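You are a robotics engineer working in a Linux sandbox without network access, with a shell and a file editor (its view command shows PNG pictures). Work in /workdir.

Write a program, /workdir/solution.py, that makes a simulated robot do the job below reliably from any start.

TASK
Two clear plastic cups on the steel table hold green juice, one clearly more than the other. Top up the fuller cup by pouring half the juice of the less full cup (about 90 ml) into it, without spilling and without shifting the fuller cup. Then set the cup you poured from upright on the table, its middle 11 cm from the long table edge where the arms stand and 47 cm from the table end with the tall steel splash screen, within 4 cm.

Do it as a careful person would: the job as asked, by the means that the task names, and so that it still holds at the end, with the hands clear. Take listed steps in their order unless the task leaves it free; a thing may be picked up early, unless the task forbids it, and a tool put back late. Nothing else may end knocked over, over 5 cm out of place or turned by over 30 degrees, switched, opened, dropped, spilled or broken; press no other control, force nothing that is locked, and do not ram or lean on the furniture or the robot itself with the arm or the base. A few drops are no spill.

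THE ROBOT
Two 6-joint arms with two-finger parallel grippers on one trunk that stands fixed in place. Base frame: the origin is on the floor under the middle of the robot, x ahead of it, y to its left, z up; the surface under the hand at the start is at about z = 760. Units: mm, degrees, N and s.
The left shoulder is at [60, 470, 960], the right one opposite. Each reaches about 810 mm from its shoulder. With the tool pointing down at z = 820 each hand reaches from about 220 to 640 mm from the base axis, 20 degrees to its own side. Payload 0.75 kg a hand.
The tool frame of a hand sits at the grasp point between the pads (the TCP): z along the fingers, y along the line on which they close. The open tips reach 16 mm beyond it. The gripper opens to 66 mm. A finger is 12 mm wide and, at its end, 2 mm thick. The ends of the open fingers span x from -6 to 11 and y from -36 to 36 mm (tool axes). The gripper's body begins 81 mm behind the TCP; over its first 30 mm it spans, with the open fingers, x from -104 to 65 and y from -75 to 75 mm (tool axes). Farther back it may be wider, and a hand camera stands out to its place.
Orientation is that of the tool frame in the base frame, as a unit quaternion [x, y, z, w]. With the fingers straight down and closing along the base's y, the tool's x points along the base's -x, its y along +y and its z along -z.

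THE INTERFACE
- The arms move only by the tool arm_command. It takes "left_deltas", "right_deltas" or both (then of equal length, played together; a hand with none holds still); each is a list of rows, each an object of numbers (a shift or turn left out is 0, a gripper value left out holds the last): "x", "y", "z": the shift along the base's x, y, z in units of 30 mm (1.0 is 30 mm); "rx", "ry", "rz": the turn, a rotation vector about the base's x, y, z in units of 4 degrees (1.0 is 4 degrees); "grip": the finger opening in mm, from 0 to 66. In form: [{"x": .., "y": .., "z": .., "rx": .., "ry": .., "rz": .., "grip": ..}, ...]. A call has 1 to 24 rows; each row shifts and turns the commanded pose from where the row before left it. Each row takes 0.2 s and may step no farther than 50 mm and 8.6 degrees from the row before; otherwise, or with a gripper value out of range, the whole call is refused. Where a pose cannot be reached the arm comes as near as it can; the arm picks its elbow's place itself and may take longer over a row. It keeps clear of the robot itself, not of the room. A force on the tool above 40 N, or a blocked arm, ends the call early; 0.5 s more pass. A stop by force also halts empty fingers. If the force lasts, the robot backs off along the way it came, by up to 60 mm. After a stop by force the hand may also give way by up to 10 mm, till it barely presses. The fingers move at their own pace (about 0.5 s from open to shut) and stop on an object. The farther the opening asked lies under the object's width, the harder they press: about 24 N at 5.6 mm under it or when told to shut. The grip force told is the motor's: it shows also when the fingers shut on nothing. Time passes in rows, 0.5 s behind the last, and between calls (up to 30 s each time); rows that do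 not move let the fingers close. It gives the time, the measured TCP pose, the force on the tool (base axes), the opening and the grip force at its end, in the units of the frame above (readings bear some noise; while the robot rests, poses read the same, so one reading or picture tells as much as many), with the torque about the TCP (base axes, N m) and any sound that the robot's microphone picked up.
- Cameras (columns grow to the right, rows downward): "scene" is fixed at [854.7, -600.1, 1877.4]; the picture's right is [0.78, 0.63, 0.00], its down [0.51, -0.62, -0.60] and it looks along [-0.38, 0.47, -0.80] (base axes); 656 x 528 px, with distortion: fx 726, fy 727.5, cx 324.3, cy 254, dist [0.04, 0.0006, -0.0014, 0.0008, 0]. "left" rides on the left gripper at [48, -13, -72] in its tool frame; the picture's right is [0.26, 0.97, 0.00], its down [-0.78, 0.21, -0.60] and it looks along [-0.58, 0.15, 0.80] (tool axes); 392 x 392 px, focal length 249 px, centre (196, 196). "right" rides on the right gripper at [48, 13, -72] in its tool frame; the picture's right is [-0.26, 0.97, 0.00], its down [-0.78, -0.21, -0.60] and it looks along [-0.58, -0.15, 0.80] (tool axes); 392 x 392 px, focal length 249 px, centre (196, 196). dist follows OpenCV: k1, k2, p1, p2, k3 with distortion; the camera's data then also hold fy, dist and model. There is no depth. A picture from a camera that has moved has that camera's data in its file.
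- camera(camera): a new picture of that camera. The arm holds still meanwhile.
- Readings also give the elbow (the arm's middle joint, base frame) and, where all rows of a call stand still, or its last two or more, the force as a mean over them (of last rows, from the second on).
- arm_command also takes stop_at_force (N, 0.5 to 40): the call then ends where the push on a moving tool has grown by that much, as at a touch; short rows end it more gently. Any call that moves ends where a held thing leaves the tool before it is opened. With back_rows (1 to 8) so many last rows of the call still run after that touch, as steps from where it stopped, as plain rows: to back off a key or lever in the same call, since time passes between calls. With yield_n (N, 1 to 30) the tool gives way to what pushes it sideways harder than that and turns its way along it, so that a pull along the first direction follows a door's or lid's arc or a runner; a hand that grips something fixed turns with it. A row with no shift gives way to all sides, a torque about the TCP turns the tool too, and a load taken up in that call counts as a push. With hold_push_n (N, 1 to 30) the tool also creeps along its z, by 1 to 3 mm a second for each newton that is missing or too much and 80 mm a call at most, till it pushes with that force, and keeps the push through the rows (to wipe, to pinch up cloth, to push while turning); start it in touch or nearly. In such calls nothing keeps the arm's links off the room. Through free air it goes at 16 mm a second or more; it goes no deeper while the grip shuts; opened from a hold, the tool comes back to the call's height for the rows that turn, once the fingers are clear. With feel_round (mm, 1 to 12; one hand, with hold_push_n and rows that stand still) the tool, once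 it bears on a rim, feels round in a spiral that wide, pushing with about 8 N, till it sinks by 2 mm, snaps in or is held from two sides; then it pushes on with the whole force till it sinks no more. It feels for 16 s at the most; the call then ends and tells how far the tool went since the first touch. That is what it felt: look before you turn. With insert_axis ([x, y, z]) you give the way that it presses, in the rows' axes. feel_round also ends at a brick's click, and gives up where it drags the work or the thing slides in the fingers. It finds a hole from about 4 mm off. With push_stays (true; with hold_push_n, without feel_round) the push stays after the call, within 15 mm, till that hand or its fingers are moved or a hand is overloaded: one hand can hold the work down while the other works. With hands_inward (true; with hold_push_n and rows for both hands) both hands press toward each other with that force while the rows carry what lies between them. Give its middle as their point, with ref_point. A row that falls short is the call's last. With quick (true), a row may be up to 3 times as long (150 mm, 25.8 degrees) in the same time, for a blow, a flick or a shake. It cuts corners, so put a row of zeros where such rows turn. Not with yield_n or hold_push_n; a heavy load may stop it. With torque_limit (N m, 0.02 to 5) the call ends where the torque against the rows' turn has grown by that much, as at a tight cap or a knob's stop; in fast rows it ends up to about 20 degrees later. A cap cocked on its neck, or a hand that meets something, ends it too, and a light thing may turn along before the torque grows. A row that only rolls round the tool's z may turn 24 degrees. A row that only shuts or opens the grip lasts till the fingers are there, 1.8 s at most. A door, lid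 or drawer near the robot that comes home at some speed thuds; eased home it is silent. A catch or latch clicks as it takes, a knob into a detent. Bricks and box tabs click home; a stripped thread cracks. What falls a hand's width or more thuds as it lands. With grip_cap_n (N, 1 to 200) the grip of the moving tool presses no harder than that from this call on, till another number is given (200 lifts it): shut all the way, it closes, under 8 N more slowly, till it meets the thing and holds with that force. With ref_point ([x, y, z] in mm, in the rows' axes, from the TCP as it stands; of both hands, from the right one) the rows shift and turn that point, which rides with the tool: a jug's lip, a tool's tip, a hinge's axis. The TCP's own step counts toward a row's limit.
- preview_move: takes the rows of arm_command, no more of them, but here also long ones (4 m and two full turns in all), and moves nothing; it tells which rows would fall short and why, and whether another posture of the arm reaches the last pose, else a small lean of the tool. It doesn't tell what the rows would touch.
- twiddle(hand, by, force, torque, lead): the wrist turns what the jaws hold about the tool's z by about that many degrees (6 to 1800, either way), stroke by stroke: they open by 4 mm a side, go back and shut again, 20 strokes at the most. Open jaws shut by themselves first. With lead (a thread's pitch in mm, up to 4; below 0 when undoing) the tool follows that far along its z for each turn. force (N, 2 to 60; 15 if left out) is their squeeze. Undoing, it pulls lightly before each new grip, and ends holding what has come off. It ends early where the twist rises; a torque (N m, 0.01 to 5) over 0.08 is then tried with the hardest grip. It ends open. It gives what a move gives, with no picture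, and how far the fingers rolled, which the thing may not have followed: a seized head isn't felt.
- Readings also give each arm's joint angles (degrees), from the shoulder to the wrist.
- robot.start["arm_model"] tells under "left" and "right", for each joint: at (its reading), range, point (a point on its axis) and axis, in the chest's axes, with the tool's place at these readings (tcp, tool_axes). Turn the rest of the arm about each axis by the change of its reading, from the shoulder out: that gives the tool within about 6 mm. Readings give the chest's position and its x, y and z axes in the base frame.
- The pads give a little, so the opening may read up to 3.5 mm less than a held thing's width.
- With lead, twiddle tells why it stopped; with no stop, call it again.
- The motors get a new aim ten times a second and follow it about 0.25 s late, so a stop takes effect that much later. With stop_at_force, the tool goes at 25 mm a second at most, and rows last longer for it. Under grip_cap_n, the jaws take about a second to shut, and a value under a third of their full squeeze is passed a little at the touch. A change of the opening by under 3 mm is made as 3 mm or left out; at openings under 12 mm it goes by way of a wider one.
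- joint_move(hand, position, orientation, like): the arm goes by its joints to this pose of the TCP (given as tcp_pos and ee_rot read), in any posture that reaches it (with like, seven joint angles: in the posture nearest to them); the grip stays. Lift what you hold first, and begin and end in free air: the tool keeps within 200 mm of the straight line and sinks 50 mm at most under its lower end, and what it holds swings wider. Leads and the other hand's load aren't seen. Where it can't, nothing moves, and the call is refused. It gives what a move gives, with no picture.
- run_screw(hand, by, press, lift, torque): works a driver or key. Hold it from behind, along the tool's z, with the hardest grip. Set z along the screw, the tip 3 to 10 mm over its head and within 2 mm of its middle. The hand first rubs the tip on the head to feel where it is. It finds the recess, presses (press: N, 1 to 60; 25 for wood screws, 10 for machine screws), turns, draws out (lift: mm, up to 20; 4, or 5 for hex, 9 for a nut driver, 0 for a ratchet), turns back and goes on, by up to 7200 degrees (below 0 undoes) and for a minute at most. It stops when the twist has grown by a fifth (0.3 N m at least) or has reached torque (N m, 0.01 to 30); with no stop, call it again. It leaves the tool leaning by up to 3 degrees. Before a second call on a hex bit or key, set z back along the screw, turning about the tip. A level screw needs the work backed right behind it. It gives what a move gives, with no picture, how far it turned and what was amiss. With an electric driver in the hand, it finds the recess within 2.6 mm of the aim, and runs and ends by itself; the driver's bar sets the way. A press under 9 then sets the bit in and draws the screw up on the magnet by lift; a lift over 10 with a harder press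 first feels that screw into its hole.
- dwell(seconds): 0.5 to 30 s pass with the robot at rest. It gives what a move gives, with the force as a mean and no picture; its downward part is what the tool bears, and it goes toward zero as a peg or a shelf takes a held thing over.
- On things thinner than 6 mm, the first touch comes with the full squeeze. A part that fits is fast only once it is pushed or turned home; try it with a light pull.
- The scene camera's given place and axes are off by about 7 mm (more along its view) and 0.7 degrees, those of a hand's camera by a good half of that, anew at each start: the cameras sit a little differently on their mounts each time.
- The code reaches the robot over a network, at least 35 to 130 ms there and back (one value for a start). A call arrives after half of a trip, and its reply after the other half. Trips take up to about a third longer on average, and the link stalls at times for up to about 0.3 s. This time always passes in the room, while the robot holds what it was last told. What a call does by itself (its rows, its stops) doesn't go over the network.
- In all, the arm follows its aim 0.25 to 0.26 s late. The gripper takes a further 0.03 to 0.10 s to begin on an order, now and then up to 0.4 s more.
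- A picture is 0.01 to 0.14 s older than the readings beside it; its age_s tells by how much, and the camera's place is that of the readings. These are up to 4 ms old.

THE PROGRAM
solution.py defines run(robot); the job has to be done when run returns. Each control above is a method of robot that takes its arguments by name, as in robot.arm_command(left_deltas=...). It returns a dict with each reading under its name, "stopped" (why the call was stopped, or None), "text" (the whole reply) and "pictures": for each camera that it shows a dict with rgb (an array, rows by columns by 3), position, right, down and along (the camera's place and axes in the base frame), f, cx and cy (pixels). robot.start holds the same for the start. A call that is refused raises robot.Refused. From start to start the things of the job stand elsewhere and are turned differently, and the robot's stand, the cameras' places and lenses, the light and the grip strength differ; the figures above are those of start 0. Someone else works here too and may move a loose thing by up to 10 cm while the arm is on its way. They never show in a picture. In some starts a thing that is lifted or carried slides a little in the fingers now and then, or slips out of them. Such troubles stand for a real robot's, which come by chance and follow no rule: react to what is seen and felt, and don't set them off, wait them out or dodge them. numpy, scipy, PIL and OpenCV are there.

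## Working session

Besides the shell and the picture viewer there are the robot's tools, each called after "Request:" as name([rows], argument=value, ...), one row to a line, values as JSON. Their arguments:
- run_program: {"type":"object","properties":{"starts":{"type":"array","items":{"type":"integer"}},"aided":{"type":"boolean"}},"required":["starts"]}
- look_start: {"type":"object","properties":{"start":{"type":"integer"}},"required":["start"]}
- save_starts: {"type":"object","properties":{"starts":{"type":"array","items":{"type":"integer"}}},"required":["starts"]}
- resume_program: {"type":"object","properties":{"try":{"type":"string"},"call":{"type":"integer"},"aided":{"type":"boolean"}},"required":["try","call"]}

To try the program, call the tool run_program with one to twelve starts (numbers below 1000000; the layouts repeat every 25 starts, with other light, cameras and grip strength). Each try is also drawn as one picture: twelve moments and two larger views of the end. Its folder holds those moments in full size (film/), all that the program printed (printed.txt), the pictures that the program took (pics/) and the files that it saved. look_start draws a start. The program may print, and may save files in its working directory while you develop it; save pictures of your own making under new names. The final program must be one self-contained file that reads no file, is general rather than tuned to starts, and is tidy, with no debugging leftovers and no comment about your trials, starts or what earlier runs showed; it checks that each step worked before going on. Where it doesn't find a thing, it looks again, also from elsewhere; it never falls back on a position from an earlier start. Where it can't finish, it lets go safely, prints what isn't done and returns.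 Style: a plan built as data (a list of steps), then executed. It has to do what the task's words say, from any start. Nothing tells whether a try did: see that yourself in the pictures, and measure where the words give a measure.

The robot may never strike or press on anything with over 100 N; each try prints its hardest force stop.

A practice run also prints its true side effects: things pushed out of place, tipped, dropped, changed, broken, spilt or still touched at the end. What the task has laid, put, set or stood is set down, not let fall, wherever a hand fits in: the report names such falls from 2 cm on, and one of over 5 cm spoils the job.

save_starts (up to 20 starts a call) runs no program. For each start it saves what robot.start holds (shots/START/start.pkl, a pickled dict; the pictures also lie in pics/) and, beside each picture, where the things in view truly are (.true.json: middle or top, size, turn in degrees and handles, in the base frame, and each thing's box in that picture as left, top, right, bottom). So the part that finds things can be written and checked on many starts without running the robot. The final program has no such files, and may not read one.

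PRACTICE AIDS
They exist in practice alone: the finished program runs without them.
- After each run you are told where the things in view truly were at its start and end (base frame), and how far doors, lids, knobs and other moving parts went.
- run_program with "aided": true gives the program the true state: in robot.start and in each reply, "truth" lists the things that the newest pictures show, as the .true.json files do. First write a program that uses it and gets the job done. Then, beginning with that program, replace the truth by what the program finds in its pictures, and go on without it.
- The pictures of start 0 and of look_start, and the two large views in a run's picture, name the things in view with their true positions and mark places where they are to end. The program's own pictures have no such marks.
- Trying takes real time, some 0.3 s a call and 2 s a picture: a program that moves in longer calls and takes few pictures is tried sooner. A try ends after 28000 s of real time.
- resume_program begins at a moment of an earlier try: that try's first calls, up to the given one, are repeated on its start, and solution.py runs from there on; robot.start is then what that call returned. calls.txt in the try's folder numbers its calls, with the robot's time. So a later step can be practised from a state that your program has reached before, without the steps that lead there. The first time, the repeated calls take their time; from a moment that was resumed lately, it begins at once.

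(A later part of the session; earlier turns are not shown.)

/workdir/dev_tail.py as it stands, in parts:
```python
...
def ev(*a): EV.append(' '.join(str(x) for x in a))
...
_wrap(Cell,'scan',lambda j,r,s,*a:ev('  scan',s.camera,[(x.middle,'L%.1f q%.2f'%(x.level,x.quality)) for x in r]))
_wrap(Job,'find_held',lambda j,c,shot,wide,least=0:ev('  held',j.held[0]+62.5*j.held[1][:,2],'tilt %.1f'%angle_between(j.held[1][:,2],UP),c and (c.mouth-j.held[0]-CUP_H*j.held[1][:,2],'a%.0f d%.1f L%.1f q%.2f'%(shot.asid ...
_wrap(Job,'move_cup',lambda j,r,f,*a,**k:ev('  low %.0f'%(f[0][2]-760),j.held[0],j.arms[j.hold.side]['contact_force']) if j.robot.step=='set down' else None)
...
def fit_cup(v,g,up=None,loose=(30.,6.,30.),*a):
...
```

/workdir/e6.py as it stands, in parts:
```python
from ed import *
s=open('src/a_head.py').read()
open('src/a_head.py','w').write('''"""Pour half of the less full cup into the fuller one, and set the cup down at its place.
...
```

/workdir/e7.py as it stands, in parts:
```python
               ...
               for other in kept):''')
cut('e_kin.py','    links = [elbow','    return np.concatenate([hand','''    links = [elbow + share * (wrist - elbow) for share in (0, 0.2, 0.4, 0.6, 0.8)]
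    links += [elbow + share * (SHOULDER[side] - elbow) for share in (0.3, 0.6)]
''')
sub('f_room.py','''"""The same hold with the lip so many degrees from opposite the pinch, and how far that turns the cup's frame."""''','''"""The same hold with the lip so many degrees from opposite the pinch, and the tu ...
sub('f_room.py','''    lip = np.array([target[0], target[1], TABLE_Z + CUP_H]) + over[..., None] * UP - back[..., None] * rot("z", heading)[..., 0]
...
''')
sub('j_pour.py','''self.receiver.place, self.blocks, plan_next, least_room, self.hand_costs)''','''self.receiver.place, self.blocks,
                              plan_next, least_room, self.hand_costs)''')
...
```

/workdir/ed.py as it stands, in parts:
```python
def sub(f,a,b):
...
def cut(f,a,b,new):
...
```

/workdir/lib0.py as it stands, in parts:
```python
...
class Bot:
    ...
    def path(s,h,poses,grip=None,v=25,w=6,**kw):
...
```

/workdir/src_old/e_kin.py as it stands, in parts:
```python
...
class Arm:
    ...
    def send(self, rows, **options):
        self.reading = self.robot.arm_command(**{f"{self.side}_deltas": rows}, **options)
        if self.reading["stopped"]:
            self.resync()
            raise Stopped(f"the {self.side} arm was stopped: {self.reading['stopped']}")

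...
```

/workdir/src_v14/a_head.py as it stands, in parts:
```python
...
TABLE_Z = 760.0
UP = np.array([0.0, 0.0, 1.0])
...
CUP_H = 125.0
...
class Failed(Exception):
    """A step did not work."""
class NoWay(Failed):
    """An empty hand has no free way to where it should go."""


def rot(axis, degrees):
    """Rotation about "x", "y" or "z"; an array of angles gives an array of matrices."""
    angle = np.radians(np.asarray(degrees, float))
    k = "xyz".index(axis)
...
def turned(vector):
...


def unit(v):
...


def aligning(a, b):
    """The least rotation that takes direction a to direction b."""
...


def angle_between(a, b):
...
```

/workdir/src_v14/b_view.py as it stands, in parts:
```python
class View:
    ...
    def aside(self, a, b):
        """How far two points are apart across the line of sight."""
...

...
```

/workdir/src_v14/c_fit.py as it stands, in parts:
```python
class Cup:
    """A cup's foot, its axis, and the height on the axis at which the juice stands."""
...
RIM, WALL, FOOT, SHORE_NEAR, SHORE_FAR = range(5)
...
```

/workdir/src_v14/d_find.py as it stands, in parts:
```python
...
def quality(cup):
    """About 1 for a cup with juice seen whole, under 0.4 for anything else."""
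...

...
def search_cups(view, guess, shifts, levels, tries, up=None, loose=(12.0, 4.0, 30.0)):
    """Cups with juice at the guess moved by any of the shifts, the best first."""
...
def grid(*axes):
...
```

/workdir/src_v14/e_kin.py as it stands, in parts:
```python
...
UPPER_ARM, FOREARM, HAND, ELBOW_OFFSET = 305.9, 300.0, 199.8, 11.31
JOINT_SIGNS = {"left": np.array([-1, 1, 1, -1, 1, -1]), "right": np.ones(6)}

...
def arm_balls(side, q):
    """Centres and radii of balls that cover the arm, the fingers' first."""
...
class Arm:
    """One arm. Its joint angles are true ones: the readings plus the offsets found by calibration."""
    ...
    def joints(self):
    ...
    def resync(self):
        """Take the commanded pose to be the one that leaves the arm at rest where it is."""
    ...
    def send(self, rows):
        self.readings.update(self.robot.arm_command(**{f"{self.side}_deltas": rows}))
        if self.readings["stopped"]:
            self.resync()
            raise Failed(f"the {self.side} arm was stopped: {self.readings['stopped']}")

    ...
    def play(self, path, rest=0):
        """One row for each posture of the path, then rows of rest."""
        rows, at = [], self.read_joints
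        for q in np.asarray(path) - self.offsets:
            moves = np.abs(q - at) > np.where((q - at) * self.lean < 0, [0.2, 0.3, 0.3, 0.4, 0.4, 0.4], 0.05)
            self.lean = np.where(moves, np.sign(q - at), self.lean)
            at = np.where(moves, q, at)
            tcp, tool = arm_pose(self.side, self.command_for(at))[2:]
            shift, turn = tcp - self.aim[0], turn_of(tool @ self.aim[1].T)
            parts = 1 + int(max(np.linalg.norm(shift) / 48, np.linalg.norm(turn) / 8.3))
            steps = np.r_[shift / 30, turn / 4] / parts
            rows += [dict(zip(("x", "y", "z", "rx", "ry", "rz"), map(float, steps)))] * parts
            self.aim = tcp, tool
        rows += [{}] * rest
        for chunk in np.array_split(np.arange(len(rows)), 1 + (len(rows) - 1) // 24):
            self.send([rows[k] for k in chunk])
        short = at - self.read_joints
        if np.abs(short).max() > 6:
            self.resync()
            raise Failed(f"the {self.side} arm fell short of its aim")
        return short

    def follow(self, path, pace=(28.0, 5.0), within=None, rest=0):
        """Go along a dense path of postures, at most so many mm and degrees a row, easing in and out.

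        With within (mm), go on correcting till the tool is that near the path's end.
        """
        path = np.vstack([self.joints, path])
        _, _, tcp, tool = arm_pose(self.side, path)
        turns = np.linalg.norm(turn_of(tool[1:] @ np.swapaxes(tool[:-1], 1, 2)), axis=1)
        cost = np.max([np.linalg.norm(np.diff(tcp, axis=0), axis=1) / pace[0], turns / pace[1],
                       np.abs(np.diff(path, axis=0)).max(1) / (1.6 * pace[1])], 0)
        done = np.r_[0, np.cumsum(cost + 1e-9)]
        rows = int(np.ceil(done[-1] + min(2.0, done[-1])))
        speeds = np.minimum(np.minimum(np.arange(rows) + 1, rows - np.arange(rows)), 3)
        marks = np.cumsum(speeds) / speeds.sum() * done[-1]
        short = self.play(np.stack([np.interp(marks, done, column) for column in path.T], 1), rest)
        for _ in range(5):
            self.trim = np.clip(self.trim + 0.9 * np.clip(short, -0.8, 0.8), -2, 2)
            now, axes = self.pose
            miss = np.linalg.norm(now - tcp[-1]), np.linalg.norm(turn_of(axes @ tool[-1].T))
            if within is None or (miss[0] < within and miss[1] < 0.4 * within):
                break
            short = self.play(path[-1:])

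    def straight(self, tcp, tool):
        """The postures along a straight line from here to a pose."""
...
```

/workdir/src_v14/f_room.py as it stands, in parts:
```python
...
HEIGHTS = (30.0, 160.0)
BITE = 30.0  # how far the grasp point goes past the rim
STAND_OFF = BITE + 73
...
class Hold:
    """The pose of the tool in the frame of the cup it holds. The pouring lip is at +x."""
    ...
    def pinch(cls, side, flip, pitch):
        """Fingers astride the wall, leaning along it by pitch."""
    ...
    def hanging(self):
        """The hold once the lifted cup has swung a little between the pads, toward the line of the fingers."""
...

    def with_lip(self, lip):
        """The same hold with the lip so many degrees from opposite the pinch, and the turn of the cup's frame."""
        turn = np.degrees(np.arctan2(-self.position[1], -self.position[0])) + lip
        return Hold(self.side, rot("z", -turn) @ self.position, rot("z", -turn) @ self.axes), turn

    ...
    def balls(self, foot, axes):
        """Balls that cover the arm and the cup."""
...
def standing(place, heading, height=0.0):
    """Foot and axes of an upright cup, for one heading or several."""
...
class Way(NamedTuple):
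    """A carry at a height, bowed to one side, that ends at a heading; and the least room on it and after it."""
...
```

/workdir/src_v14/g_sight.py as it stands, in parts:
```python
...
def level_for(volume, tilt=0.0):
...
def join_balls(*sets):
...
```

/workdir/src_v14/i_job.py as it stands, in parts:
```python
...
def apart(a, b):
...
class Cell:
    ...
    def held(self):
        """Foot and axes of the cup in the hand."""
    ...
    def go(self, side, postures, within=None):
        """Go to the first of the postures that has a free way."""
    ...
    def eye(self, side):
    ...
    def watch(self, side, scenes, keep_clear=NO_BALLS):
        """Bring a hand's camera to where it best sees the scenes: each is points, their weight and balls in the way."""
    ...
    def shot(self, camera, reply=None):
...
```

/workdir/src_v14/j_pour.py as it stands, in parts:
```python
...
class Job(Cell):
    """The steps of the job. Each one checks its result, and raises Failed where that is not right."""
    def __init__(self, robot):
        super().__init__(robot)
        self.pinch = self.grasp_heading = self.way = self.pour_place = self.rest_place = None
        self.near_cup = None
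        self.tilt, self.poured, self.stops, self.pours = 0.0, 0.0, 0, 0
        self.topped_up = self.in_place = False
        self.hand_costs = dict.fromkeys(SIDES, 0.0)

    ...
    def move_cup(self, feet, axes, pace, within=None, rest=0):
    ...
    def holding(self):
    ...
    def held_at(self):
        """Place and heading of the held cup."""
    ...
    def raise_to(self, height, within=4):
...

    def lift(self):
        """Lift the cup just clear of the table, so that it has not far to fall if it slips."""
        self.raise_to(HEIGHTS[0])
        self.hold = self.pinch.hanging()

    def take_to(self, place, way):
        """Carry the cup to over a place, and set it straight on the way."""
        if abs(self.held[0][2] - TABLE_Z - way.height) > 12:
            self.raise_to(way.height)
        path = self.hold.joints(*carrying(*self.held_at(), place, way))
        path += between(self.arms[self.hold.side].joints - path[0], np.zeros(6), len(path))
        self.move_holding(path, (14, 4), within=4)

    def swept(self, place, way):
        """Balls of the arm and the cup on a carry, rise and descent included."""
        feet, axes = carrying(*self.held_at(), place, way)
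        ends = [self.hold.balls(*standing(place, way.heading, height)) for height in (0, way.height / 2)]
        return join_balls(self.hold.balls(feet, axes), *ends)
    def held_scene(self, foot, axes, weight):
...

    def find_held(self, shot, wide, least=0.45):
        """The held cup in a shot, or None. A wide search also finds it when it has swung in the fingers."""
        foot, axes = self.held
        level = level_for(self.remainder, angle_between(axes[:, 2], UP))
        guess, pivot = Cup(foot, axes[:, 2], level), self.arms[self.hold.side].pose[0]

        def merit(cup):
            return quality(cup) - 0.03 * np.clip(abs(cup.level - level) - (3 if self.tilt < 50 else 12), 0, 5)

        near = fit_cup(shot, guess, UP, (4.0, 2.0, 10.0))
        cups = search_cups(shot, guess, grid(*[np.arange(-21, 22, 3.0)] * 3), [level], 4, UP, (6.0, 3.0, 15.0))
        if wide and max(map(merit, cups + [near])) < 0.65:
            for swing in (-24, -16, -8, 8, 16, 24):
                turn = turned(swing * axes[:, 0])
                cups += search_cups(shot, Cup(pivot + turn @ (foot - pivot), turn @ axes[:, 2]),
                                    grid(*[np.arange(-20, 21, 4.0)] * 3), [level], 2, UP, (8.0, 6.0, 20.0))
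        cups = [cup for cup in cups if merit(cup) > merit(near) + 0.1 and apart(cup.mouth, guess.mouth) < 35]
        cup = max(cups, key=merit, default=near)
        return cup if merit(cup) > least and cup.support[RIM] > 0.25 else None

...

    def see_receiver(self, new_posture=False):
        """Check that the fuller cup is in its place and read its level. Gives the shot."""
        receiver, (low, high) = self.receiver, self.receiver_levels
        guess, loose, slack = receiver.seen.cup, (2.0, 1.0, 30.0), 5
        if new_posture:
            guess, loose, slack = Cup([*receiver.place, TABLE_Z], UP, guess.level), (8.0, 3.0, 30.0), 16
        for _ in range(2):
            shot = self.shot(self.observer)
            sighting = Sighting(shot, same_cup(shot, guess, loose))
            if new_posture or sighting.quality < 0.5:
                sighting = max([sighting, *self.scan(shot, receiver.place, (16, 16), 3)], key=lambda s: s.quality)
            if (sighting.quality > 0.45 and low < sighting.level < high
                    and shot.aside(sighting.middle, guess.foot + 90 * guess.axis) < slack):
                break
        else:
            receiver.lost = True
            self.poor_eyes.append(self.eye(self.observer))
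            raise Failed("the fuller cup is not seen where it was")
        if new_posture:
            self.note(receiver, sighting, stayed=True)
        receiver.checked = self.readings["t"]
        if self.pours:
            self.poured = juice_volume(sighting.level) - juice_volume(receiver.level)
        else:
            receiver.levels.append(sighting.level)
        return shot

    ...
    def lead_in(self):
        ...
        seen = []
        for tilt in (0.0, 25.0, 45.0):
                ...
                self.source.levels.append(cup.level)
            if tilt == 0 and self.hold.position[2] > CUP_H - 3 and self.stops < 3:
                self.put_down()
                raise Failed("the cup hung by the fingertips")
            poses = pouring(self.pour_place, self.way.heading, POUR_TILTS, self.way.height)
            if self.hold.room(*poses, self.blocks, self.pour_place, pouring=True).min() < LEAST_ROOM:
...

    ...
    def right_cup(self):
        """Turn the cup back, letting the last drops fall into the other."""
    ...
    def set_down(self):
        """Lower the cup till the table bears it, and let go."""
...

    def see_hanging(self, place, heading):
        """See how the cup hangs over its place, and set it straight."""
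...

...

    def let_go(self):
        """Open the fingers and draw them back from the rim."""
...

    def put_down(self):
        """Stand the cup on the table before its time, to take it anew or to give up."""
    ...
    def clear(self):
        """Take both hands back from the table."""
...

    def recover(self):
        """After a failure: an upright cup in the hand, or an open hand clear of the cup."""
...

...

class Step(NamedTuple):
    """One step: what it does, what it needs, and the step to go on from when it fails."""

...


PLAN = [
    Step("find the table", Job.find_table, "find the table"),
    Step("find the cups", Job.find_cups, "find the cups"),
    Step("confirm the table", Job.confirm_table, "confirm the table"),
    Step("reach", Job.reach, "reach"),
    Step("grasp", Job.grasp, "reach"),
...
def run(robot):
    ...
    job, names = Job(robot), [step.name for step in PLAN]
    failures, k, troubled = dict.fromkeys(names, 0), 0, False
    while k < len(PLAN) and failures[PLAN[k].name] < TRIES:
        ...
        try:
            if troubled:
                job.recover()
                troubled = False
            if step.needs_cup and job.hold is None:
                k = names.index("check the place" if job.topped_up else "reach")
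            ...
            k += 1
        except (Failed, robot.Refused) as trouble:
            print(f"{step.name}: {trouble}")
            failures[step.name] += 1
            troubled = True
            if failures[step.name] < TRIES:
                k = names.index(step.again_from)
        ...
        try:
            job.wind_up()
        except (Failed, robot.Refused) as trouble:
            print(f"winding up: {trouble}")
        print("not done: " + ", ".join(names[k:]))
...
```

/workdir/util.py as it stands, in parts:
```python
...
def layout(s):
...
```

```bash
cd /workdir; python - <<'E'
from ed import *
sub('a_head.py','''    """An empty hand has no free way to where it should go."""
''','''    """An empty hand has no free way to where it should go."""


class Stopped(Failed):
    """An arm has met something."""
''')
sub('e_kin.py','raise Failed(f"the {self.side} arm was stopped:','raise Stopped(f"the {self.side} arm was stopped:')
sub('e_kin.py','raise Failed(f"the {self.side} arm fell short','raise Stopped(f"the {self.side} arm fell short')
sub('e_kin.py','''                break
            short = self.play(path[-1:])
''','''                break
            if self["contact_force"][2] > PRESS:
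                self.resync()
                raise Stopped(f"the {self.side} hand presses on something")
            short = self.play(path[-1:])
''')
sub('e_kin.py','''JOINT_SIGNS = {"left"''','''PRESS = 22.0  # an upward force, in newtons, that the joints' friction does not account for
JOINT_SIGNS = {"left"''')
sub('f_room.py','''    def with_lip(self, lip):''','''    def slid(self):
        """The hold if the cup has slid till the fingers only just hold its rim."""
        return Hold(self.side, np.r_[self.position[:2], max(self.position[2], CUP_H)], self.axes)

    def with_lip(self, lip):''')
f='j_pour.py'
sub(f,'self.tilt, self.poured, self.stops, self.pours = 0.0, 0.0, 0, 0','self.tilt = self.poured = 0.0\n        self.stops = self.slides = self.pours = 0')
cut(f,'    def lift(self):','    def take_to(','''    def lift(self):
        """Lift the cup just clear of the table, so that it has not far to fall, and see that it has come along."""
        self.raise_to(HEIGHTS[0])
        self.hold = self.pinch.hanging()
        with suppress(NoWay):
            self.watch_held(*self.held_at())
        if self.has_slid(self.shot(self.observer)):
            self.check_bite(self.set_down_here)

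    def check_bite(self, get_rid):
        """A cup that hangs by the fingertips is set down, to be taken anew."""
        if self.hold.position[2] > CUP_H - 3 and self.slides < 3:
            self.slides += 1
            get_rid()
            raise Failed("the cup hung by the fingertips")

''')
cut(f,'    def find_held(','    def see_receiver(','''    def find_held(self, shot, least):
        """The held cup in a shot, or None. It may have slid, and while upright it may have swung in the fingers."""
        foot, axes = self.held
        level = level_for(self.remainder, angle_between(axes[:, 2], UP))
        guess, pivot = Cup(foot, axes[:, 2], level), self.arms[self.hold.side].pose[0]

        def merit(cup):
            return quality(cup) - 0.03 * np.clip(abs(cup.level - level) - (3 if self.tilt < 50 else 12), 0, 5)

        def shifts(step):
            across, bites = np.arange(-21, 22, step), np.arange(-16, BITE + 12, step)
            return grid(across, across, self.hold.position[2] - CUP_H + bites) @ axes.T

        near = fit_cup(shot, guess, UP, (4.0, 2.0, 10.0))
        cups = search_cups(shot, guess, shifts(3.0), [level], 4, UP, (6.0, 3.0, 15.0))
        if self.tilt == 0 and max(map(merit, cups + [near])) < 0.65:
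            for swing in (-24, -16, -8, 8, 16, 24):
                turn = turned(swing * axes[:, 0])
                cups += search_cups(shot, Cup(pivot + turn @ (foot - pivot), turn @ axes[:, 2]),
                                    shifts(4.2), [level], 2, UP, (8.0, 6.0, 20.0))
        cups = [cup for cup in cups if merit(cup) > merit(near) + 0.1 and apart(cup.mouth, guess.mouth) < 35]
        cup = max(cups, key=merit, default=near)
        return cup if merit(cup) > least and cup.support[RIM] > 0.25 else None

    def take_in(self, cup, shot):
        """Take in how the cup sits in the hand, trusting the picture less along its line of sight."""
        foot, axes = self.held
        tcp, tool = self.arms[self.hold.side].pose
        sight = cup.mouth - shot.origin
        distrust = np.clip(np.linalg.norm(sight) / 600 + 2 * (0.7 - quality(cup)), 0.1, 0.9)
        gain = np.clip(4 * quality(cup) - 1.6, 0, 1) * (np.eye(3) - distrust * np.outer(unit(sight), unit(sight)))
        mouth = foot + CUP_H * axes[:, 2]
        mouth += gain @ (cup.mouth - mouth)
        axes = aligning(axes[:, 2], unit(axes[:, 2] + gain @ (cup.axis - axes[:, 2]))) @ axes
        self.hold = Hold(self.hold.side, (tcp - mouth + CUP_H * axes[:, 2]) @ axes, axes.T @ tool)

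    def see_held(self, shot):
        cup = self.find_held(shot, 0.45)
        if cup is not None:
            self.take_in(cup, shot)
        return cup

    def has_slid(self, shot):
        """Whether the cup is clearly not where the hand should hold it. If so, its new seat is taken in."""
        cup = self.find_held(shot, 0.55)
        foot, axes = self.held
        if cup is None or shot.aside(cup.mouth, foot + CUP_H * axes[:, 2]) < 11:
            return False
        self.take_in(cup, shot)
        return True

''')
sub(f,'''            if tilt == 0 and self.hold.position[2] > CUP_H - 3 and self.stops < 3:
                self.put_down()
                raise Failed("the cup hung by the fingertips")
''','''            if tilt == 0:
                self.check_bite(self.put_down)
''')
cut(f,'    def see_hanging(','    def let_go(','''    def set_down_here(self):
        self.rest_place, heading = self.held_at()
        self.way = Way(0, 0, heading)
        self.set_down()

    def watch_held(self, place, heading):
        """Have the free hand watch the cup low over a place, and leave room for the other hand to let go."""
        pose = standing(place, heading, 15)
        leaving = arm_balls(self.hold.side, self.hold.joints(*pose, STAND_OFF))
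        self.watch(self.observer, [self.held_scene(*pose, 1)], join_balls(self.hold.balls(*pose), leaving))

    def see_hanging(self, place, heading):
        """See how the cup hangs over its place, and set it straight."""
        for _ in range(2):
            self.watch_held(place, heading)
            if self.see_held(self.shot(self.observer)) is not None:
                self.move_cup(*standing(place, [heading], 20.0), (8, 2), within=3)
                self.see_held(self.shot(self.observer))
                return
            self.poor_eyes.append(self.eye(self.observer))

    def lower(self, place, heading):
        """Go down in small steps till the arm lags behind and the table pushes back."""
        arm, free = self.arms[self.hold.side], []
        for height in [13.0, *np.arange(9.0, -45.0, -3.0)]:
            self.move_cup(*standing(place, [heading], height), (8, 2))
            push, lag = arm["contact_force"][2], self.held[0][2] - TABLE_Z - height
            if push > PRESS or height < 1 and (push - np.median(free[1:]) > 5 and lag > 1.5 or lag > 7):
                return
            free.append(push)
        raise Failed("the table was not felt under the cup")

''')
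cut(f,'    def recover(self):','class Step(','''    def recover(self, trouble):
        """After a failure: an upright cup in the hand, or an open hand clear of the cup.

        When the arm has met something, the cup may hang lower than thought. It is put down, to be taken anew.
        """
        if self.holding():
            if isinstance(trouble, Stopped):
                self.hold = self.hold.slid()
            if self.tilt > 0:
                self.right_cup()
            if isinstance(trouble, Stopped):
                self.hand_costs[self.hold.side] += 10
                self.put_down()
        elif self.near_cup is not None:
            self.let_go()

    def wind_up(self, trouble):
        """Put the cup down if it is held, and take the hands back."""
        self.recover(trouble)
        if self.hold is not None:
            self.put_down()
        self.clear()


''')
sub(f,'failures, k, troubled = dict.fromkeys(names, 0), 0, False','failures, k, trouble = dict.fromkeys(names, 0), 0, None')
sub(f,'''            if troubled:
                job.recover()
                troubled = False
''','''            if trouble is not None:
                job.recover(trouble)
                trouble = None
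''')
sub(f,'''        except (Failed, robot.Refused) as trouble:
            print(f"{step.name}: {trouble}")
            failures[step.name] += 1
            troubled = True
''','''        except (Failed, robot.Refused) as failure:
            print(f"{step.name}: {failure}")
            failures[step.name] += 1
            trouble = failure
''')
sub(f,'''            job.wind_up()
        except (Failed, robot.Refused) as trouble:
            print(f"winding up: {trouble}")''','''            job.wind_up(trouble)
        except (Failed, robot.Refused) as failure:
            print(f"winding up: {failure}")''')
E
sed -i 's/lambda j,c,shot,wide,least=0:/lambda j,c,shot,least:/' dev_tail.py
cat > slide_tail.py <<'E'

# ---- practice only: a shallow pinch that the program takes for a full one
_F={'n':0}
_straight=Arm.straight
def _st(self,tcp,tool):
    if _F.get('arm') and _F['robot'].step=='grasp':
        _F['arm']+=1
        if _F['arm']==3:
            tcp=tcp+[0,0,27.];_F['arm']=0;ev('INJECT shallow')
    return _straight(self,tcp,tool)
Arm.straight=_st
_g=PLAN[4].action
def _gg(j):
    _F['robot']=j.robot
    if _F['n']==0: _F['arm']=1
    _F['n']+=1
    _g(j)
PLAN[4]=PLAN[4]._replace(action=_gg)
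_hs=Job.has_slid
def _h(j,shot):
    if j.robot.step=='lift' and _F['n']==1 and _F['blind']: return False
    return _hs(j,shot)
Job.has_slid=_h
_run2=run
def run(robot):
    x=min((t for t in robot.start['truth'] if t['name']=='plastic cup' and t['centre'][2]<830 and t['centre'][1]<330),key=lambda t:-t['centre'][1])['centre']
    _F['blind']=BLIND(x);print('blind',_F['blind'])
    _run2(robot)
E
python - <<'E'
from util import layout
for k in range(25): print(k,[list(map(int,x[:2])) for x in layout(k)[:2]],end=' | ')
E
```

```text
0 [[399, 13], [522, -172]] | 1 [[512, -10], [493, -169]] | 2 [[363, 90], [402, -130]] | 3 [[405, -38], [503, -187]] | 4 [[301, 83], [465, -100]] | 5 [[300, 32], [416, -127]] | 6 [[391, 170], [440, -40]] | 7 [[508, 54], [440, -129]] | 8 [[348, 38], [514, -117]] | 9 [[328, 99], [404, -51]] | 10 [[408, 51], [477, -117]] | 11 [[465, 32], [501, -115]] | 12 [[310, 79], [467, -124]] | 13 [[310, 74], [393, -92]] | 14 [[382, 136], [448, -22]] | 15 [[407, 100], [471, -108]] | 16 [[354, 42], [494, -130]] | 17 [[555, 205], [439, -7]] | 18 [[353, 48], [493, -133]] | 19 [[480, 100], [469, -99]] | 20 [[316, 108], [403, -52]] | 21 [[410, -46], [597, -156]] | 22 [[449, 79], [465, -61]] | 23 [[388, 43], [456, -92]] | 24 [[507, 127], [417, -93]] | 
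```

```bash
cd /workdir; (cat src/*.py dev_tail.py; echo "BLIND=lambda x:round(x[0]) in (354,408,382)"; cat slide_tail.py) > solution.py; python -c "import solution"
```

```text
(no output)
```

Request:
run_program(starts=[818,816,809,810,819,814], aided=true)

```text
start 818: the program ran to its end; ended at 244 s after 124 calls; force stops 0; side effects: none; picture: runs/024_start818/film.png
truly, at the start (base frame, mm): plastic cup middle [353.0, 48.0, 823.0], turned 113.0 degrees; plastic cup middle [493.0, -133.0, 823.0], turned 68.0 degrees; steel table top [560.0, 0.0, 760.0], turned -90.0 degrees; right juicer latch middle [489.0, 183.0, 890.0], turned to 0.0 degrees (shut 0.0, open 28.0); juicer lid middle [512.0, 267.0, 947.0], turned -90.0 degrees; wiping cloth middle [382.0, -298.0, 777.0], its own corners [[401.0, -363.0, 761.0], [460.0, -290.0, 763.0], [374.0, -202.0, 761.0], [334.0, -320.0, 761.0]], 23% lying open; pulp lump middle [408.0, 251.0, 795.0], turned 160.0 degrees; pulp box middle [406.0, 267.0, 805.0], turned -90.0 degrees; pulp lump middle [405.0, 271.0, 792.0], turned 99.0 degrees; juicer strainer middle [540.0, 261.0, 889.0], turned -90.0 degrees; left juicer latch middle [489.0, 351.0, 890.0], turned to 0.0 degrees (shut 0.0, open 28.0); measuring jug middle [585.0, -363.0, 875.0], turned 69.0 degrees; juicer middle [534.0, 267.0, 835.0], turned -90.0 degrees; plastic cup middle [685.0, -86.0, 914.0], turned 75.0 degrees; plastic cup middle [685.0, -86.0, 884.0], turned 75.0 degrees; plastic cup middle [685.0, -86.0, 853.0], turned 75.0 degrees
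truly, at the end (base frame, mm): plastic cup middle [373.0, 76.0, 823.0], turned 172.0 degrees; plastic cup middle [493.0, -133.0, 823.0], turned 68.0 degrees; steel table top [560.0, 0.0, 760.0], turned -90.0 degrees; juicer lid middle [512.0, 267.0, 947.0], turned -90.0 degrees; right juicer latch middle [489.0, 183.0, 890.0], turned to 0.0 degrees (shut 0.0, open 28.0); pulp lump middle [408.0, 251.0, 795.0], turned 160.0 degrees; left juicer latch middle [489.0, 351.0, 890.0], turned to 0.0 degrees (shut 0.0, open 28.0); pulp lump middle [405.0, 271.0, 792.0], turned 99.0 degrees; pulp box middle [406.0, 267.0, 805.0], turned -90.0 degrees; wiping cloth middle [382.0, -298.0, 777.0], its own corners [[401.0, -363.0, 761.0], [460.0, -290.0, 763.0], [374.0, -202.0, 761.0], [334.0, -320.0, 761.0]], 23% lying open; pulp lump middle [409.0, 250.0, 779.0], turned -39.0 degrees; pulp lump middle [408.0, 279.0, 780.0], turned -89.0 degrees; pulp lump middle [437.0, 279.0, 797.0], turned -149.0 degrees; pulp lump middle [438.0, 249.0, 789.0], turned -108.0 degrees; yellow power lead middle [445.0, 530.0, 1003.0]; juicer strainer middle [540.0, 261.0, 889.0], turned -90.0 degrees
truly, parts that move: right juicer latch turns from 0 (shut) to 28 (open) degrees: 0 at the start, 0 to 0 on the way, 0 at the end; left juicer latch turns from 0 (shut) to 28 (open) degrees: 0 at the start, 0 to 0 on the way, 0 at the end; juicer speed dial turns from 0 (shut) to 90 (open) degrees: 0 at the start, 0 to 0 on the way, 0 at the end; film roll turns from 0 (shut) to 360 (open) degrees: -0 at the start, -0 to -0 on the way, -0 at the end; tool drawer slides from 0 (shut) to 340 (open) mm: 0 at the start, 0 to 0 on the way, 0 at the end
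blind False
pour: the cup hung by the fingertips
poured 85 ml of 171 ml
the cup stands 4 mm from its place

start 816: the program ran to its end; ended at 295 s after 147 calls; force stops 0; side effects: none; picture: runs/024_start816/film.png
truly, at the start (base frame, mm): plastic cup middle [354.0, 42.0, 823.0], turned -123.0 degrees; plastic cup middle [494.0, -130.0, 823.0], turned 159.0 degrees; steel table top [560.0, 0.0, 760.0], turned -90.0 degrees; right juicer latch middle [489.0, 183.0, 890.0], turned to 0.0 degrees (shut 0.0, open 28.0); juicer lid middle [512.0, 267.0, 947.0], turned -90.0 degrees; wiping cloth middle [382.0, -298.0, 777.0], its own corners [[401.0, -363.0, 761.0], [460.0, -290.0, 763.0], [374.0, -202.0, 761.0], [334.0, -320.0, 761.0]], 23% lying open; pulp lump middle [408.0, 251.0, 795.0], turned 160.0 degrees; juicer strainer middle [540.0, 261.0, 889.0], turned -90.0 degrees; pulp box middle [406.0, 267.0, 805.0], turned -90.0 degrees; pulp lump middle [405.0, 271.0, 792.0], turned 99.0 degrees; measuring jug middle [585.0, -363.0, 875.0], turned 69.0 degrees; left juicer latch middle [489.0, 351.0, 890.0], turned to 0.0 degrees (shut 0.0, open 28.0); plastic cup middle [685.0, -86.0, 914.0], turned 75.0 degrees; juicer middle [534.0, 267.0, 835.0], turned -90.0 degrees; plastic cup middle [685.0, -86.0, 884.0], turned 75.0 degrees; plastic cup middle [685.0, -86.0, 853.0], turned 75.0 degrees
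truly, at the end (base frame, mm): plastic cup middle [367.0, 72.0, 823.0], turned -61.0 degrees; plastic cup middle [494.0, -130.0, 823.0], turned 159.0 degrees; steel table top [560.0, 0.0, 760.0], turned -90.0 degrees; juicer lid middle [512.0, 267.0, 947.0], turned -90.0 degrees; right juicer latch middle [489.0, 183.0, 890.0], turned to 0.0 degrees (shut 0.0, open 28.0); pulp lump middle [408.0, 251.0, 795.0], turned 160.0 degrees; left juicer latch middle [489.0, 351.0, 890.0], turned to 0.0 degrees (shut 0.0, open 28.0); pulp lump middle [405.0, 271.0, 792.0], turned 99.0 degrees; pulp box middle [406.0, 267.0, 805.0], turned -90.0 degrees; wiping cloth middle [382.0, -298.0, 777.0], its own corners [[401.0, -363.0, 761.0], [460.0, -290.0, 763.0], [374.0, -202.0, 761.0], [334.0, -320.0, 761.0]], 23% lying open; pulp lump middle [409.0, 250.0, 779.0], turned -39.0 degrees; pulp lump middle [408.0, 279.0, 780.0], turned -89.0 degrees; pulp lump middle [437.0, 279.0, 797.0], turned -149.0 degrees; yellow power lead middle [445.0, 530.0, 1003.0]; juicer strainer middle [540.0, 261.0, 889.0], turned -90.0 degrees; juicer middle [534.0, 267.0, 835.0], turned -90.0 degrees
truly, parts that move: right juicer latch turns from 0 (shut) to 28 (open) degrees: 0 at the start, 0 to 0 on the way, 0 at the end; left juicer latch turns from 0 (shut) to 28 (open) degrees: 0 at the start, 0 to 0 on the way, 0 at the end; juicer speed dial turns from 0 (shut) to 90 (open) degrees: 0 at the start, 0 to 0 on the way, 0 at the end; film roll turns from 0 (shut) to 360 (open) degrees: -0 at the start, -0 to -0 on the way, -0 at the end
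blind True
pour: the cup hung by the fingertips
pour: the fuller cup is not seen where it was
poured 82 ml of 171 ml
the cup stands 4 mm from its place

start 809: the program ran to its end; ended at 222 s after 117 calls; force stops 0; side effects: none; picture: runs/024_start809/film.png
truly, at the start (base frame, mm): plastic cup middle [328.0, 99.0, 823.0], turned -1.0 degrees; plastic cup middle [404.0, -51.0, 823.0], turned -178.0 degrees; steel table top [560.0, 50.0, 760.0], turned -90.0 degrees; juicer lid middle [512.0, 317.0, 947.0], turned -90.0 degrees; right juicer latch middle [489.0, 233.0, 890.0], turned to 0.0 degrees (shut 0.0, open 28.0); pulp lump middle [408.0, 301.0, 795.0], turned 160.0 degrees; juicer strainer middle [540.0, 311.0, 889.0], turned -90.0 degrees; left juicer latch middle [489.0, 401.0, 890.0], turned to 0.0 degrees (shut 0.0, open 28.0); pulp box middle [406.0, 317.0, 805.0], turned -90.0 degrees; pulp lump middle [405.0, 321.0, 792.0], turned 99.0 degrees; wiping cloth middle [382.0, -248.0, 777.0], its own corners [[401.0, -313.0, 761.0], [460.0, -240.0, 763.0], [374.0, -152.0, 761.0], [334.0, -270.0, 761.0]], 23% lying open; juicer middle [534.0, 317.0, 835.0], turned -90.0 degrees; yellow power lead middle [445.0, 580.0, 1003.0]; plastic cup middle [685.0, -36.0, 914.0], turned 75.0 degrees; measuring jug middle [585.0, -313.0, 875.0], turned 69.0 degrees
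truly, at the end (base frame, mm): plastic cup middle [365.0, 121.0, 823.0], turned 49.0 degrees; plastic cup middle [404.0, -51.0, 823.0], turned -178.0 degrees; steel table top [560.0, 50.0, 760.0], turned -90.0 degrees; juicer lid middle [512.0, 317.0, 947.0], turned -90.0 degrees; right juicer latch middle [489.0, 233.0, 890.0], turned to 0.0 degrees (shut 0.0, open 28.0); pulp lump middle [408.0, 301.0, 795.0], turned 160.0 degrees; wiping cloth middle [382.0, -248.0, 777.0], its own corners [[401.0, -313.0, 761.0], [460.0, -240.0, 763.0], [374.0, -152.0, 761.0], [334.0, -270.0, 761.0]], 23% lying open; pulp lump middle [405.0, 321.0, 792.0], turned 99.0 degrees; pulp box middle [406.0, 317.0, 805.0], turned -90.0 degrees; film roll middle [406.0, -562.0, 1152.0], turned to -0.0 degrees (shut 0.0, open 360.0); pulp lump middle [409.0, 300.0, 779.0], turned -39.0 degrees; left juicer latch middle [489.0, 401.0, 890.0], turned to 0.0 degrees (shut 0.0, open 28.0); pulp lump middle [408.0, 329.0, 780.0], turned -89.0 degrees; pulp lump middle [437.0, 329.0, 797.0], turned -149.0 degrees; pulp lump middle [438.0, 299.0, 789.0], turned -108.0 degrees; juicer strainer middle [540.0, 311.0, 889.0], turned -90.0 degrees
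truly, parts that move: right juicer latch turns from 0 (shut) to 28 (open) degrees: 0 at the start, 0 to 0 on the way, 0 at the end; left juicer latch turns from 0 (shut) to 28 (open) degrees: 0 at the start, 0 to 0 on the way, 0 at the end; juicer speed dial turns from 0 (shut) to 90 (open) degrees: 0 at the start, 0 to 0 on the way, 0 at the end; film roll turns from 0 (shut) to 360 (open) degrees: -0 at the start, -0 to -0 on the way, -0 at the end; tool drawer slides from 0 (shut) to 340 (open) mm: 0 at the start, 0 to 0 on the way, 0 at the end
blind False
lift: the cup hung by the fingertips
reach: the right arm fell short of its aim
poured 82 ml of 170 ml
the cup stands 2 mm from its place

start 810: the program ran to its end; ended at 280 s after 159 calls; force stops 0; side effects: none; picture: runs/024_start810/film.png
truly, at the start (base frame, mm): plastic cup middle [408.0, 51.0, 823.0], turned -139.0 degrees; plastic cup middle [477.0, -117.0, 823.0], turned -107.0 degrees; steel table top [560.0, 0.0, 760.0], turned -90.0 degrees; right juicer latch middle [489.0, 183.0, 890.0], turned to 0.0 degrees (shut 0.0, open 28.0); juicer lid middle [512.0, 267.0, 947.0], turned -90.0 degrees; pulp lump middle [408.0, 250.0, 795.0], turned 160.0 degrees; pulp box middle [407.0, 267.0, 805.0], turned -90.0 degrees; pulp lump middle [405.0, 271.0, 792.0], turned 99.0 degrees; juicer strainer middle [540.0, 261.0, 889.0], turned -90.0 degrees; left juicer latch middle [489.0, 351.0, 890.0], turned to 0.0 degrees (shut 0.0, open 28.0); wiping cloth middle [382.0, -298.0, 777.0], its own corners [[401.0, -363.0, 761.0], [460.0, -290.0, 763.0], [374.0, -202.0, 761.0], [334.0, -320.0, 761.0]], 23% lying open; juicer middle [534.0, 267.0, 835.0], turned -90.0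 degrees
truly, at the end (base frame, mm): plastic cup middle [363.0, 74.0, 823.0], turned -95.0 degrees; plastic cup middle [477.0, -117.0, 823.0], turned -107.0 degrees; steel table top [560.0, 0.0, 760.0], turned -90.0 degrees; juicer lid middle [512.0, 267.0, 947.0], turned -90.0 degrees; right juicer latch middle [489.0, 183.0, 890.0], turned to 0.0 degrees (shut 0.0, open 28.0); pulp lump middle [408.0, 250.0, 795.0], turned 160.0 degrees; left juicer latch middle [489.0, 351.0, 890.0], turned to 0.0 degrees (shut 0.0, open 28.0); pulp lump middle [405.0, 271.0, 792.0], turned 99.0 degrees; pulp box middle [407.0, 267.0, 805.0], turned -90.0 degrees; wiping cloth middle [382.0, -298.0, 777.0], its own corners [[401.0, -363.0, 761.0], [460.0, -290.0, 763.0], [374.0, -202.0, 761.0], [334.0, -320.0, 761.0]], 23% lying open; pulp lump middle [409.0, 250.0, 779.0], turned -39.0 degrees; pulp lump middle [408.0, 279.0, 780.0], turned -89.0 degrees; pulp lump middle [437.0, 279.0, 797.0], turned -149.0 degrees; pulp lump middle [438.0, 249.0, 789.0], turned -108.0 degrees; yellow power lead middle [445.0, 530.0, 1003.0]; juicer strainer middle [540.0, 261.0, 889.0], turned -90.0 degrees
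truly, parts that move: right juicer latch turns from 0 (shut) to 28 (open) degrees: 0 at the start, 0 to 0 on the way, 0 at the end; left juicer latch turns from 0 (shut) to 28 (open) degrees: 0 at the start, 0 to 0 on the way, 0 at the end; juicer speed dial turns from 0 (shut) to 90 (open) degrees: 0 at the start, 0 to 0 on the way, 0 at the end; film roll turns from 0 (shut) to 360 (open) degrees: -0 at the start, -0 to -0 on the way, -0 at the end; tool drawer slides from 0 (shut) to 340 (open) mm: 0 at the start, 0 to 0 on the way, 0 at the end
blind True
carry: the right hand presses on something
grasp: the cup's rim is not under the fingers
reach: the right arm fell short of its aim
poured 86 ml of 169 ml
the cup stands 4 mm from its place

start 819: the program ran to its end; ended at 239 s after 122 calls; force stops 0; side effects: none; picture: runs/024_start819/film.png
truly, at the start (base frame, mm): plastic cup middle [480.0, 100.0, 823.0], turned 163.0 degrees; plastic cup middle [469.0, -99.0, 823.0], turned -70.0 degrees; steel table top [560.0, 0.0, 760.0], turned -90.0 degrees; juicer lid middle [512.0, 267.0, 947.0], turned -90.0 degrees; right juicer latch middle [489.0, 183.0, 890.0], turned to 0.0 degrees (shut 0.0, open 28.0); juicer strainer middle [540.0, 261.0, 889.0], turned -90.0 degrees; pulp lump middle [408.0, 251.0, 795.0], turned 160.0 degrees; left juicer latch middle [489.0, 351.0, 890.0], turned to 0.0 degrees (shut 0.0, open 28.0); pulp box middle [406.0, 267.0, 805.0], turned -90.0 degrees; juicer middle [534.0, 267.0, 835.0], turned -90.0 degrees; yellow power lead middle [445.0, 530.0, 1003.0]; wiping cloth middle [382.0, -298.0, 777.0], its own corners [[401.0, -363.0, 761.0], [460.0, -290.0, 763.0], [374.0, -202.0, 761.0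], [334.0, -320.0, 761.0]], 23% lying open; plastic cup middle [541.0, 404.0, 823.0], turned 110.0 degrees; juicer speed dial middle [633.0, 323.0, 830.0], turned to 0.0 degrees (shut 0.0, open 90.0)
truly, at the end (base frame, mm): plastic cup middle [363.0, 77.0, 823.0], turned 176.0 degrees; plastic cup middle [469.0, -99.0, 823.0], turned -70.0 degrees; steel table top [560.0, 0.0, 760.0], turned -90.0 degrees; juicer lid middle [512.0, 267.0, 947.0], turned -90.0 degrees; right juicer latch middle [489.0, 183.0, 890.0], turned to 0.0 degrees (shut 0.0, open 28.0); pulp lump middle [408.0, 251.0, 795.0], turned 160.0 degrees; left juicer latch middle [489.0, 351.0, 890.0], turned to 0.0 degrees (shut 0.0, open 28.0); pulp lump middle [405.0, 271.0, 792.0], turned 99.0 degrees; pulp box middle [406.0, 267.0, 805.0], turned -90.0 degrees; wiping cloth middle [382.0, -298.0, 777.0], its own corners [[401.0, -363.0, 761.0], [460.0, -290.0, 763.0], [374.0, -202.0, 761.0], [334.0, -320.0, 761.0]], 23% lying open; pulp lump middle [409.0, 250.0, 779.0], turned -39.0 degrees; pulp lump middle [408.0, 279.0, 780.0], turned -89.0 degrees; pulp lump middle [437.0, 279.0, 797.0], turned -149.0 degrees; pulp lump middle [438.0, 249.0, 789.0], turned -108.0 degrees; yellow power lead middle [445.0, 530.0, 1003.0]; juicer strainer middle [540.0, 261.0, 889.0], turned -90.0 degrees
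truly, parts that move: right juicer latch turns from 0 (shut) to 28 (open) degrees: 0 at the start, 0 to 0 on the way, 0 at the end; left juicer latch turns from 0 (shut) to 28 (open) degrees: 0 at the start, 0 to 0 on the way, 0 at the end; juicer speed dial turns from 0 (shut) to 90 (open) degrees: 0 at the start, 0 to 0 on the way, 0 at the end; film roll turns from 0 (shut) to 360 (open) degrees: -0 at the start, -0 to -0 on the way, -0 at the end
blind False
pour: the cup hung by the fingertips
poured 84 ml of 173 ml
the cup stands 4 mm from its place

start 814: the program ran to its end; ended at 243 s after 115 calls; force stops 0; side effects: none; picture: runs/024_start814/film.png
truly, at the start (base frame, mm): plastic cup middle [382.0, 136.0, 823.0], turned 129.0 degrees; plastic cup middle [448.0, -22.0, 823.0], turned 132.0 degrees; steel table top [610.0, 100.0, 760.0], turned -90.0 degrees; right juicer latch middle [539.0, 283.0, 890.0], turned to 0.0 degrees (shut 0.0, open 28.0); juicer lid middle [562.0, 367.0, 947.0], turned -90.0 degrees; pulp lump middle [458.0, 351.0, 795.0], turned 160.0 degrees; pulp box middle [456.0, 367.0, 805.0], turned -90.0 degrees; wiping cloth middle [432.0, -198.0, 777.0], its own corners [[451.0, -263.0, 761.0], [510.0, -190.0, 763.0], [424.0, -102.0, 761.0], [384.0, -220.0, 761.0]], 23% lying open; juicer strainer middle [590.0, 361.0, 889.0], turned -90.0 degrees; left juicer latch middle [539.0, 451.0, 890.0], turned to 0.0 degrees (shut 0.0, open 28.0); juicer middle [584.0, 367.0, 835.0], turned -90.0 degrees
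truly, at the end (base frame, mm): plastic cup middle [417.0, 167.0, 823.0], turned 43.0 degrees; plastic cup middle [448.0, -22.0, 823.0], turned 132.0 degrees; steel table top [610.0, 100.0, 760.0], turned -90.0 degrees; film roll middle [456.0, -512.0, 1152.0], turned to -0.0 degrees (shut 0.0, open 360.0); right juicer latch middle [539.0, 283.0, 890.0], turned to 0.0 degrees (shut 0.0, open 28.0); sealer plate middle [441.0, -512.0, 944.0], slid to -0.0 (shut 0.0, open 26.0); wiping cloth middle [432.0, -198.0, 777.0], its own corners [[451.0, -263.0, 761.0], [510.0, -190.0, 763.0], [424.0, -102.0, 761.0], [384.0, -220.0, 761.0]], 23% lying open; cup sealer middle [452.0, -507.0, 970.0], turned -90.0 degrees; juicer lid middle [562.0, 367.0, 947.0], turned -90.0 degrees; pulp lump middle [458.0, 351.0, 795.0], turned 160.0 degrees; pulp lump middle [455.0, 371.0, 792.0], turned 99.0 degrees; pulp box middle [456.0, 367.0, 805.0], turned -90.0 degrees; pulp lump middle [459.0, 350.0, 779.0], turned -39.0 degrees; pulp lump middle [458.0, 379.0, 780.0], turned -89.0 degrees; left juicer latch middle [539.0, 451.0, 890.0], turned to 0.0 degrees (shut 0.0, open 28.0); sealer drawer middle [416.0, -512.0, 822.0], slid to 0.0 (shut 0.0, open 125.0)
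truly, parts that move: right juicer latch turns from 0 (shut) to 28 (open) degrees: 0 at the start, 0 to 0 on the way, 0 at the end; left juicer latch turns from 0 (shut) to 28 (open) degrees: 0 at the start, 0 to 0 on the way, 0 at the end; juicer speed dial turns from 0 (shut) to 90 (open) degrees: 0 at the start, 0 to 0 on the way, 0 at the end; film roll turns from 0 (shut) to 360 (open) degrees: -0 at the start, -0 to -0 on the way, -0 at the end; tool drawer slides from 0 (shut) to 340 (open) mm: 0 at the start, 0 to 0 on the way, 0 at the end; sealer plate slides from 0 (shut) to 26 (open) mm: -0 at the start, -0 to -0 on the way, -0 at the end; sealer drawer slides from 0 (shut) to 125 (open) mm: 0 at the start, 0 to 0 on the way, 0 at the end
blind True
pour: the cup hung by the fingertips
poured 84 ml of 171 ml
the cup stands 2 mm from its place
```

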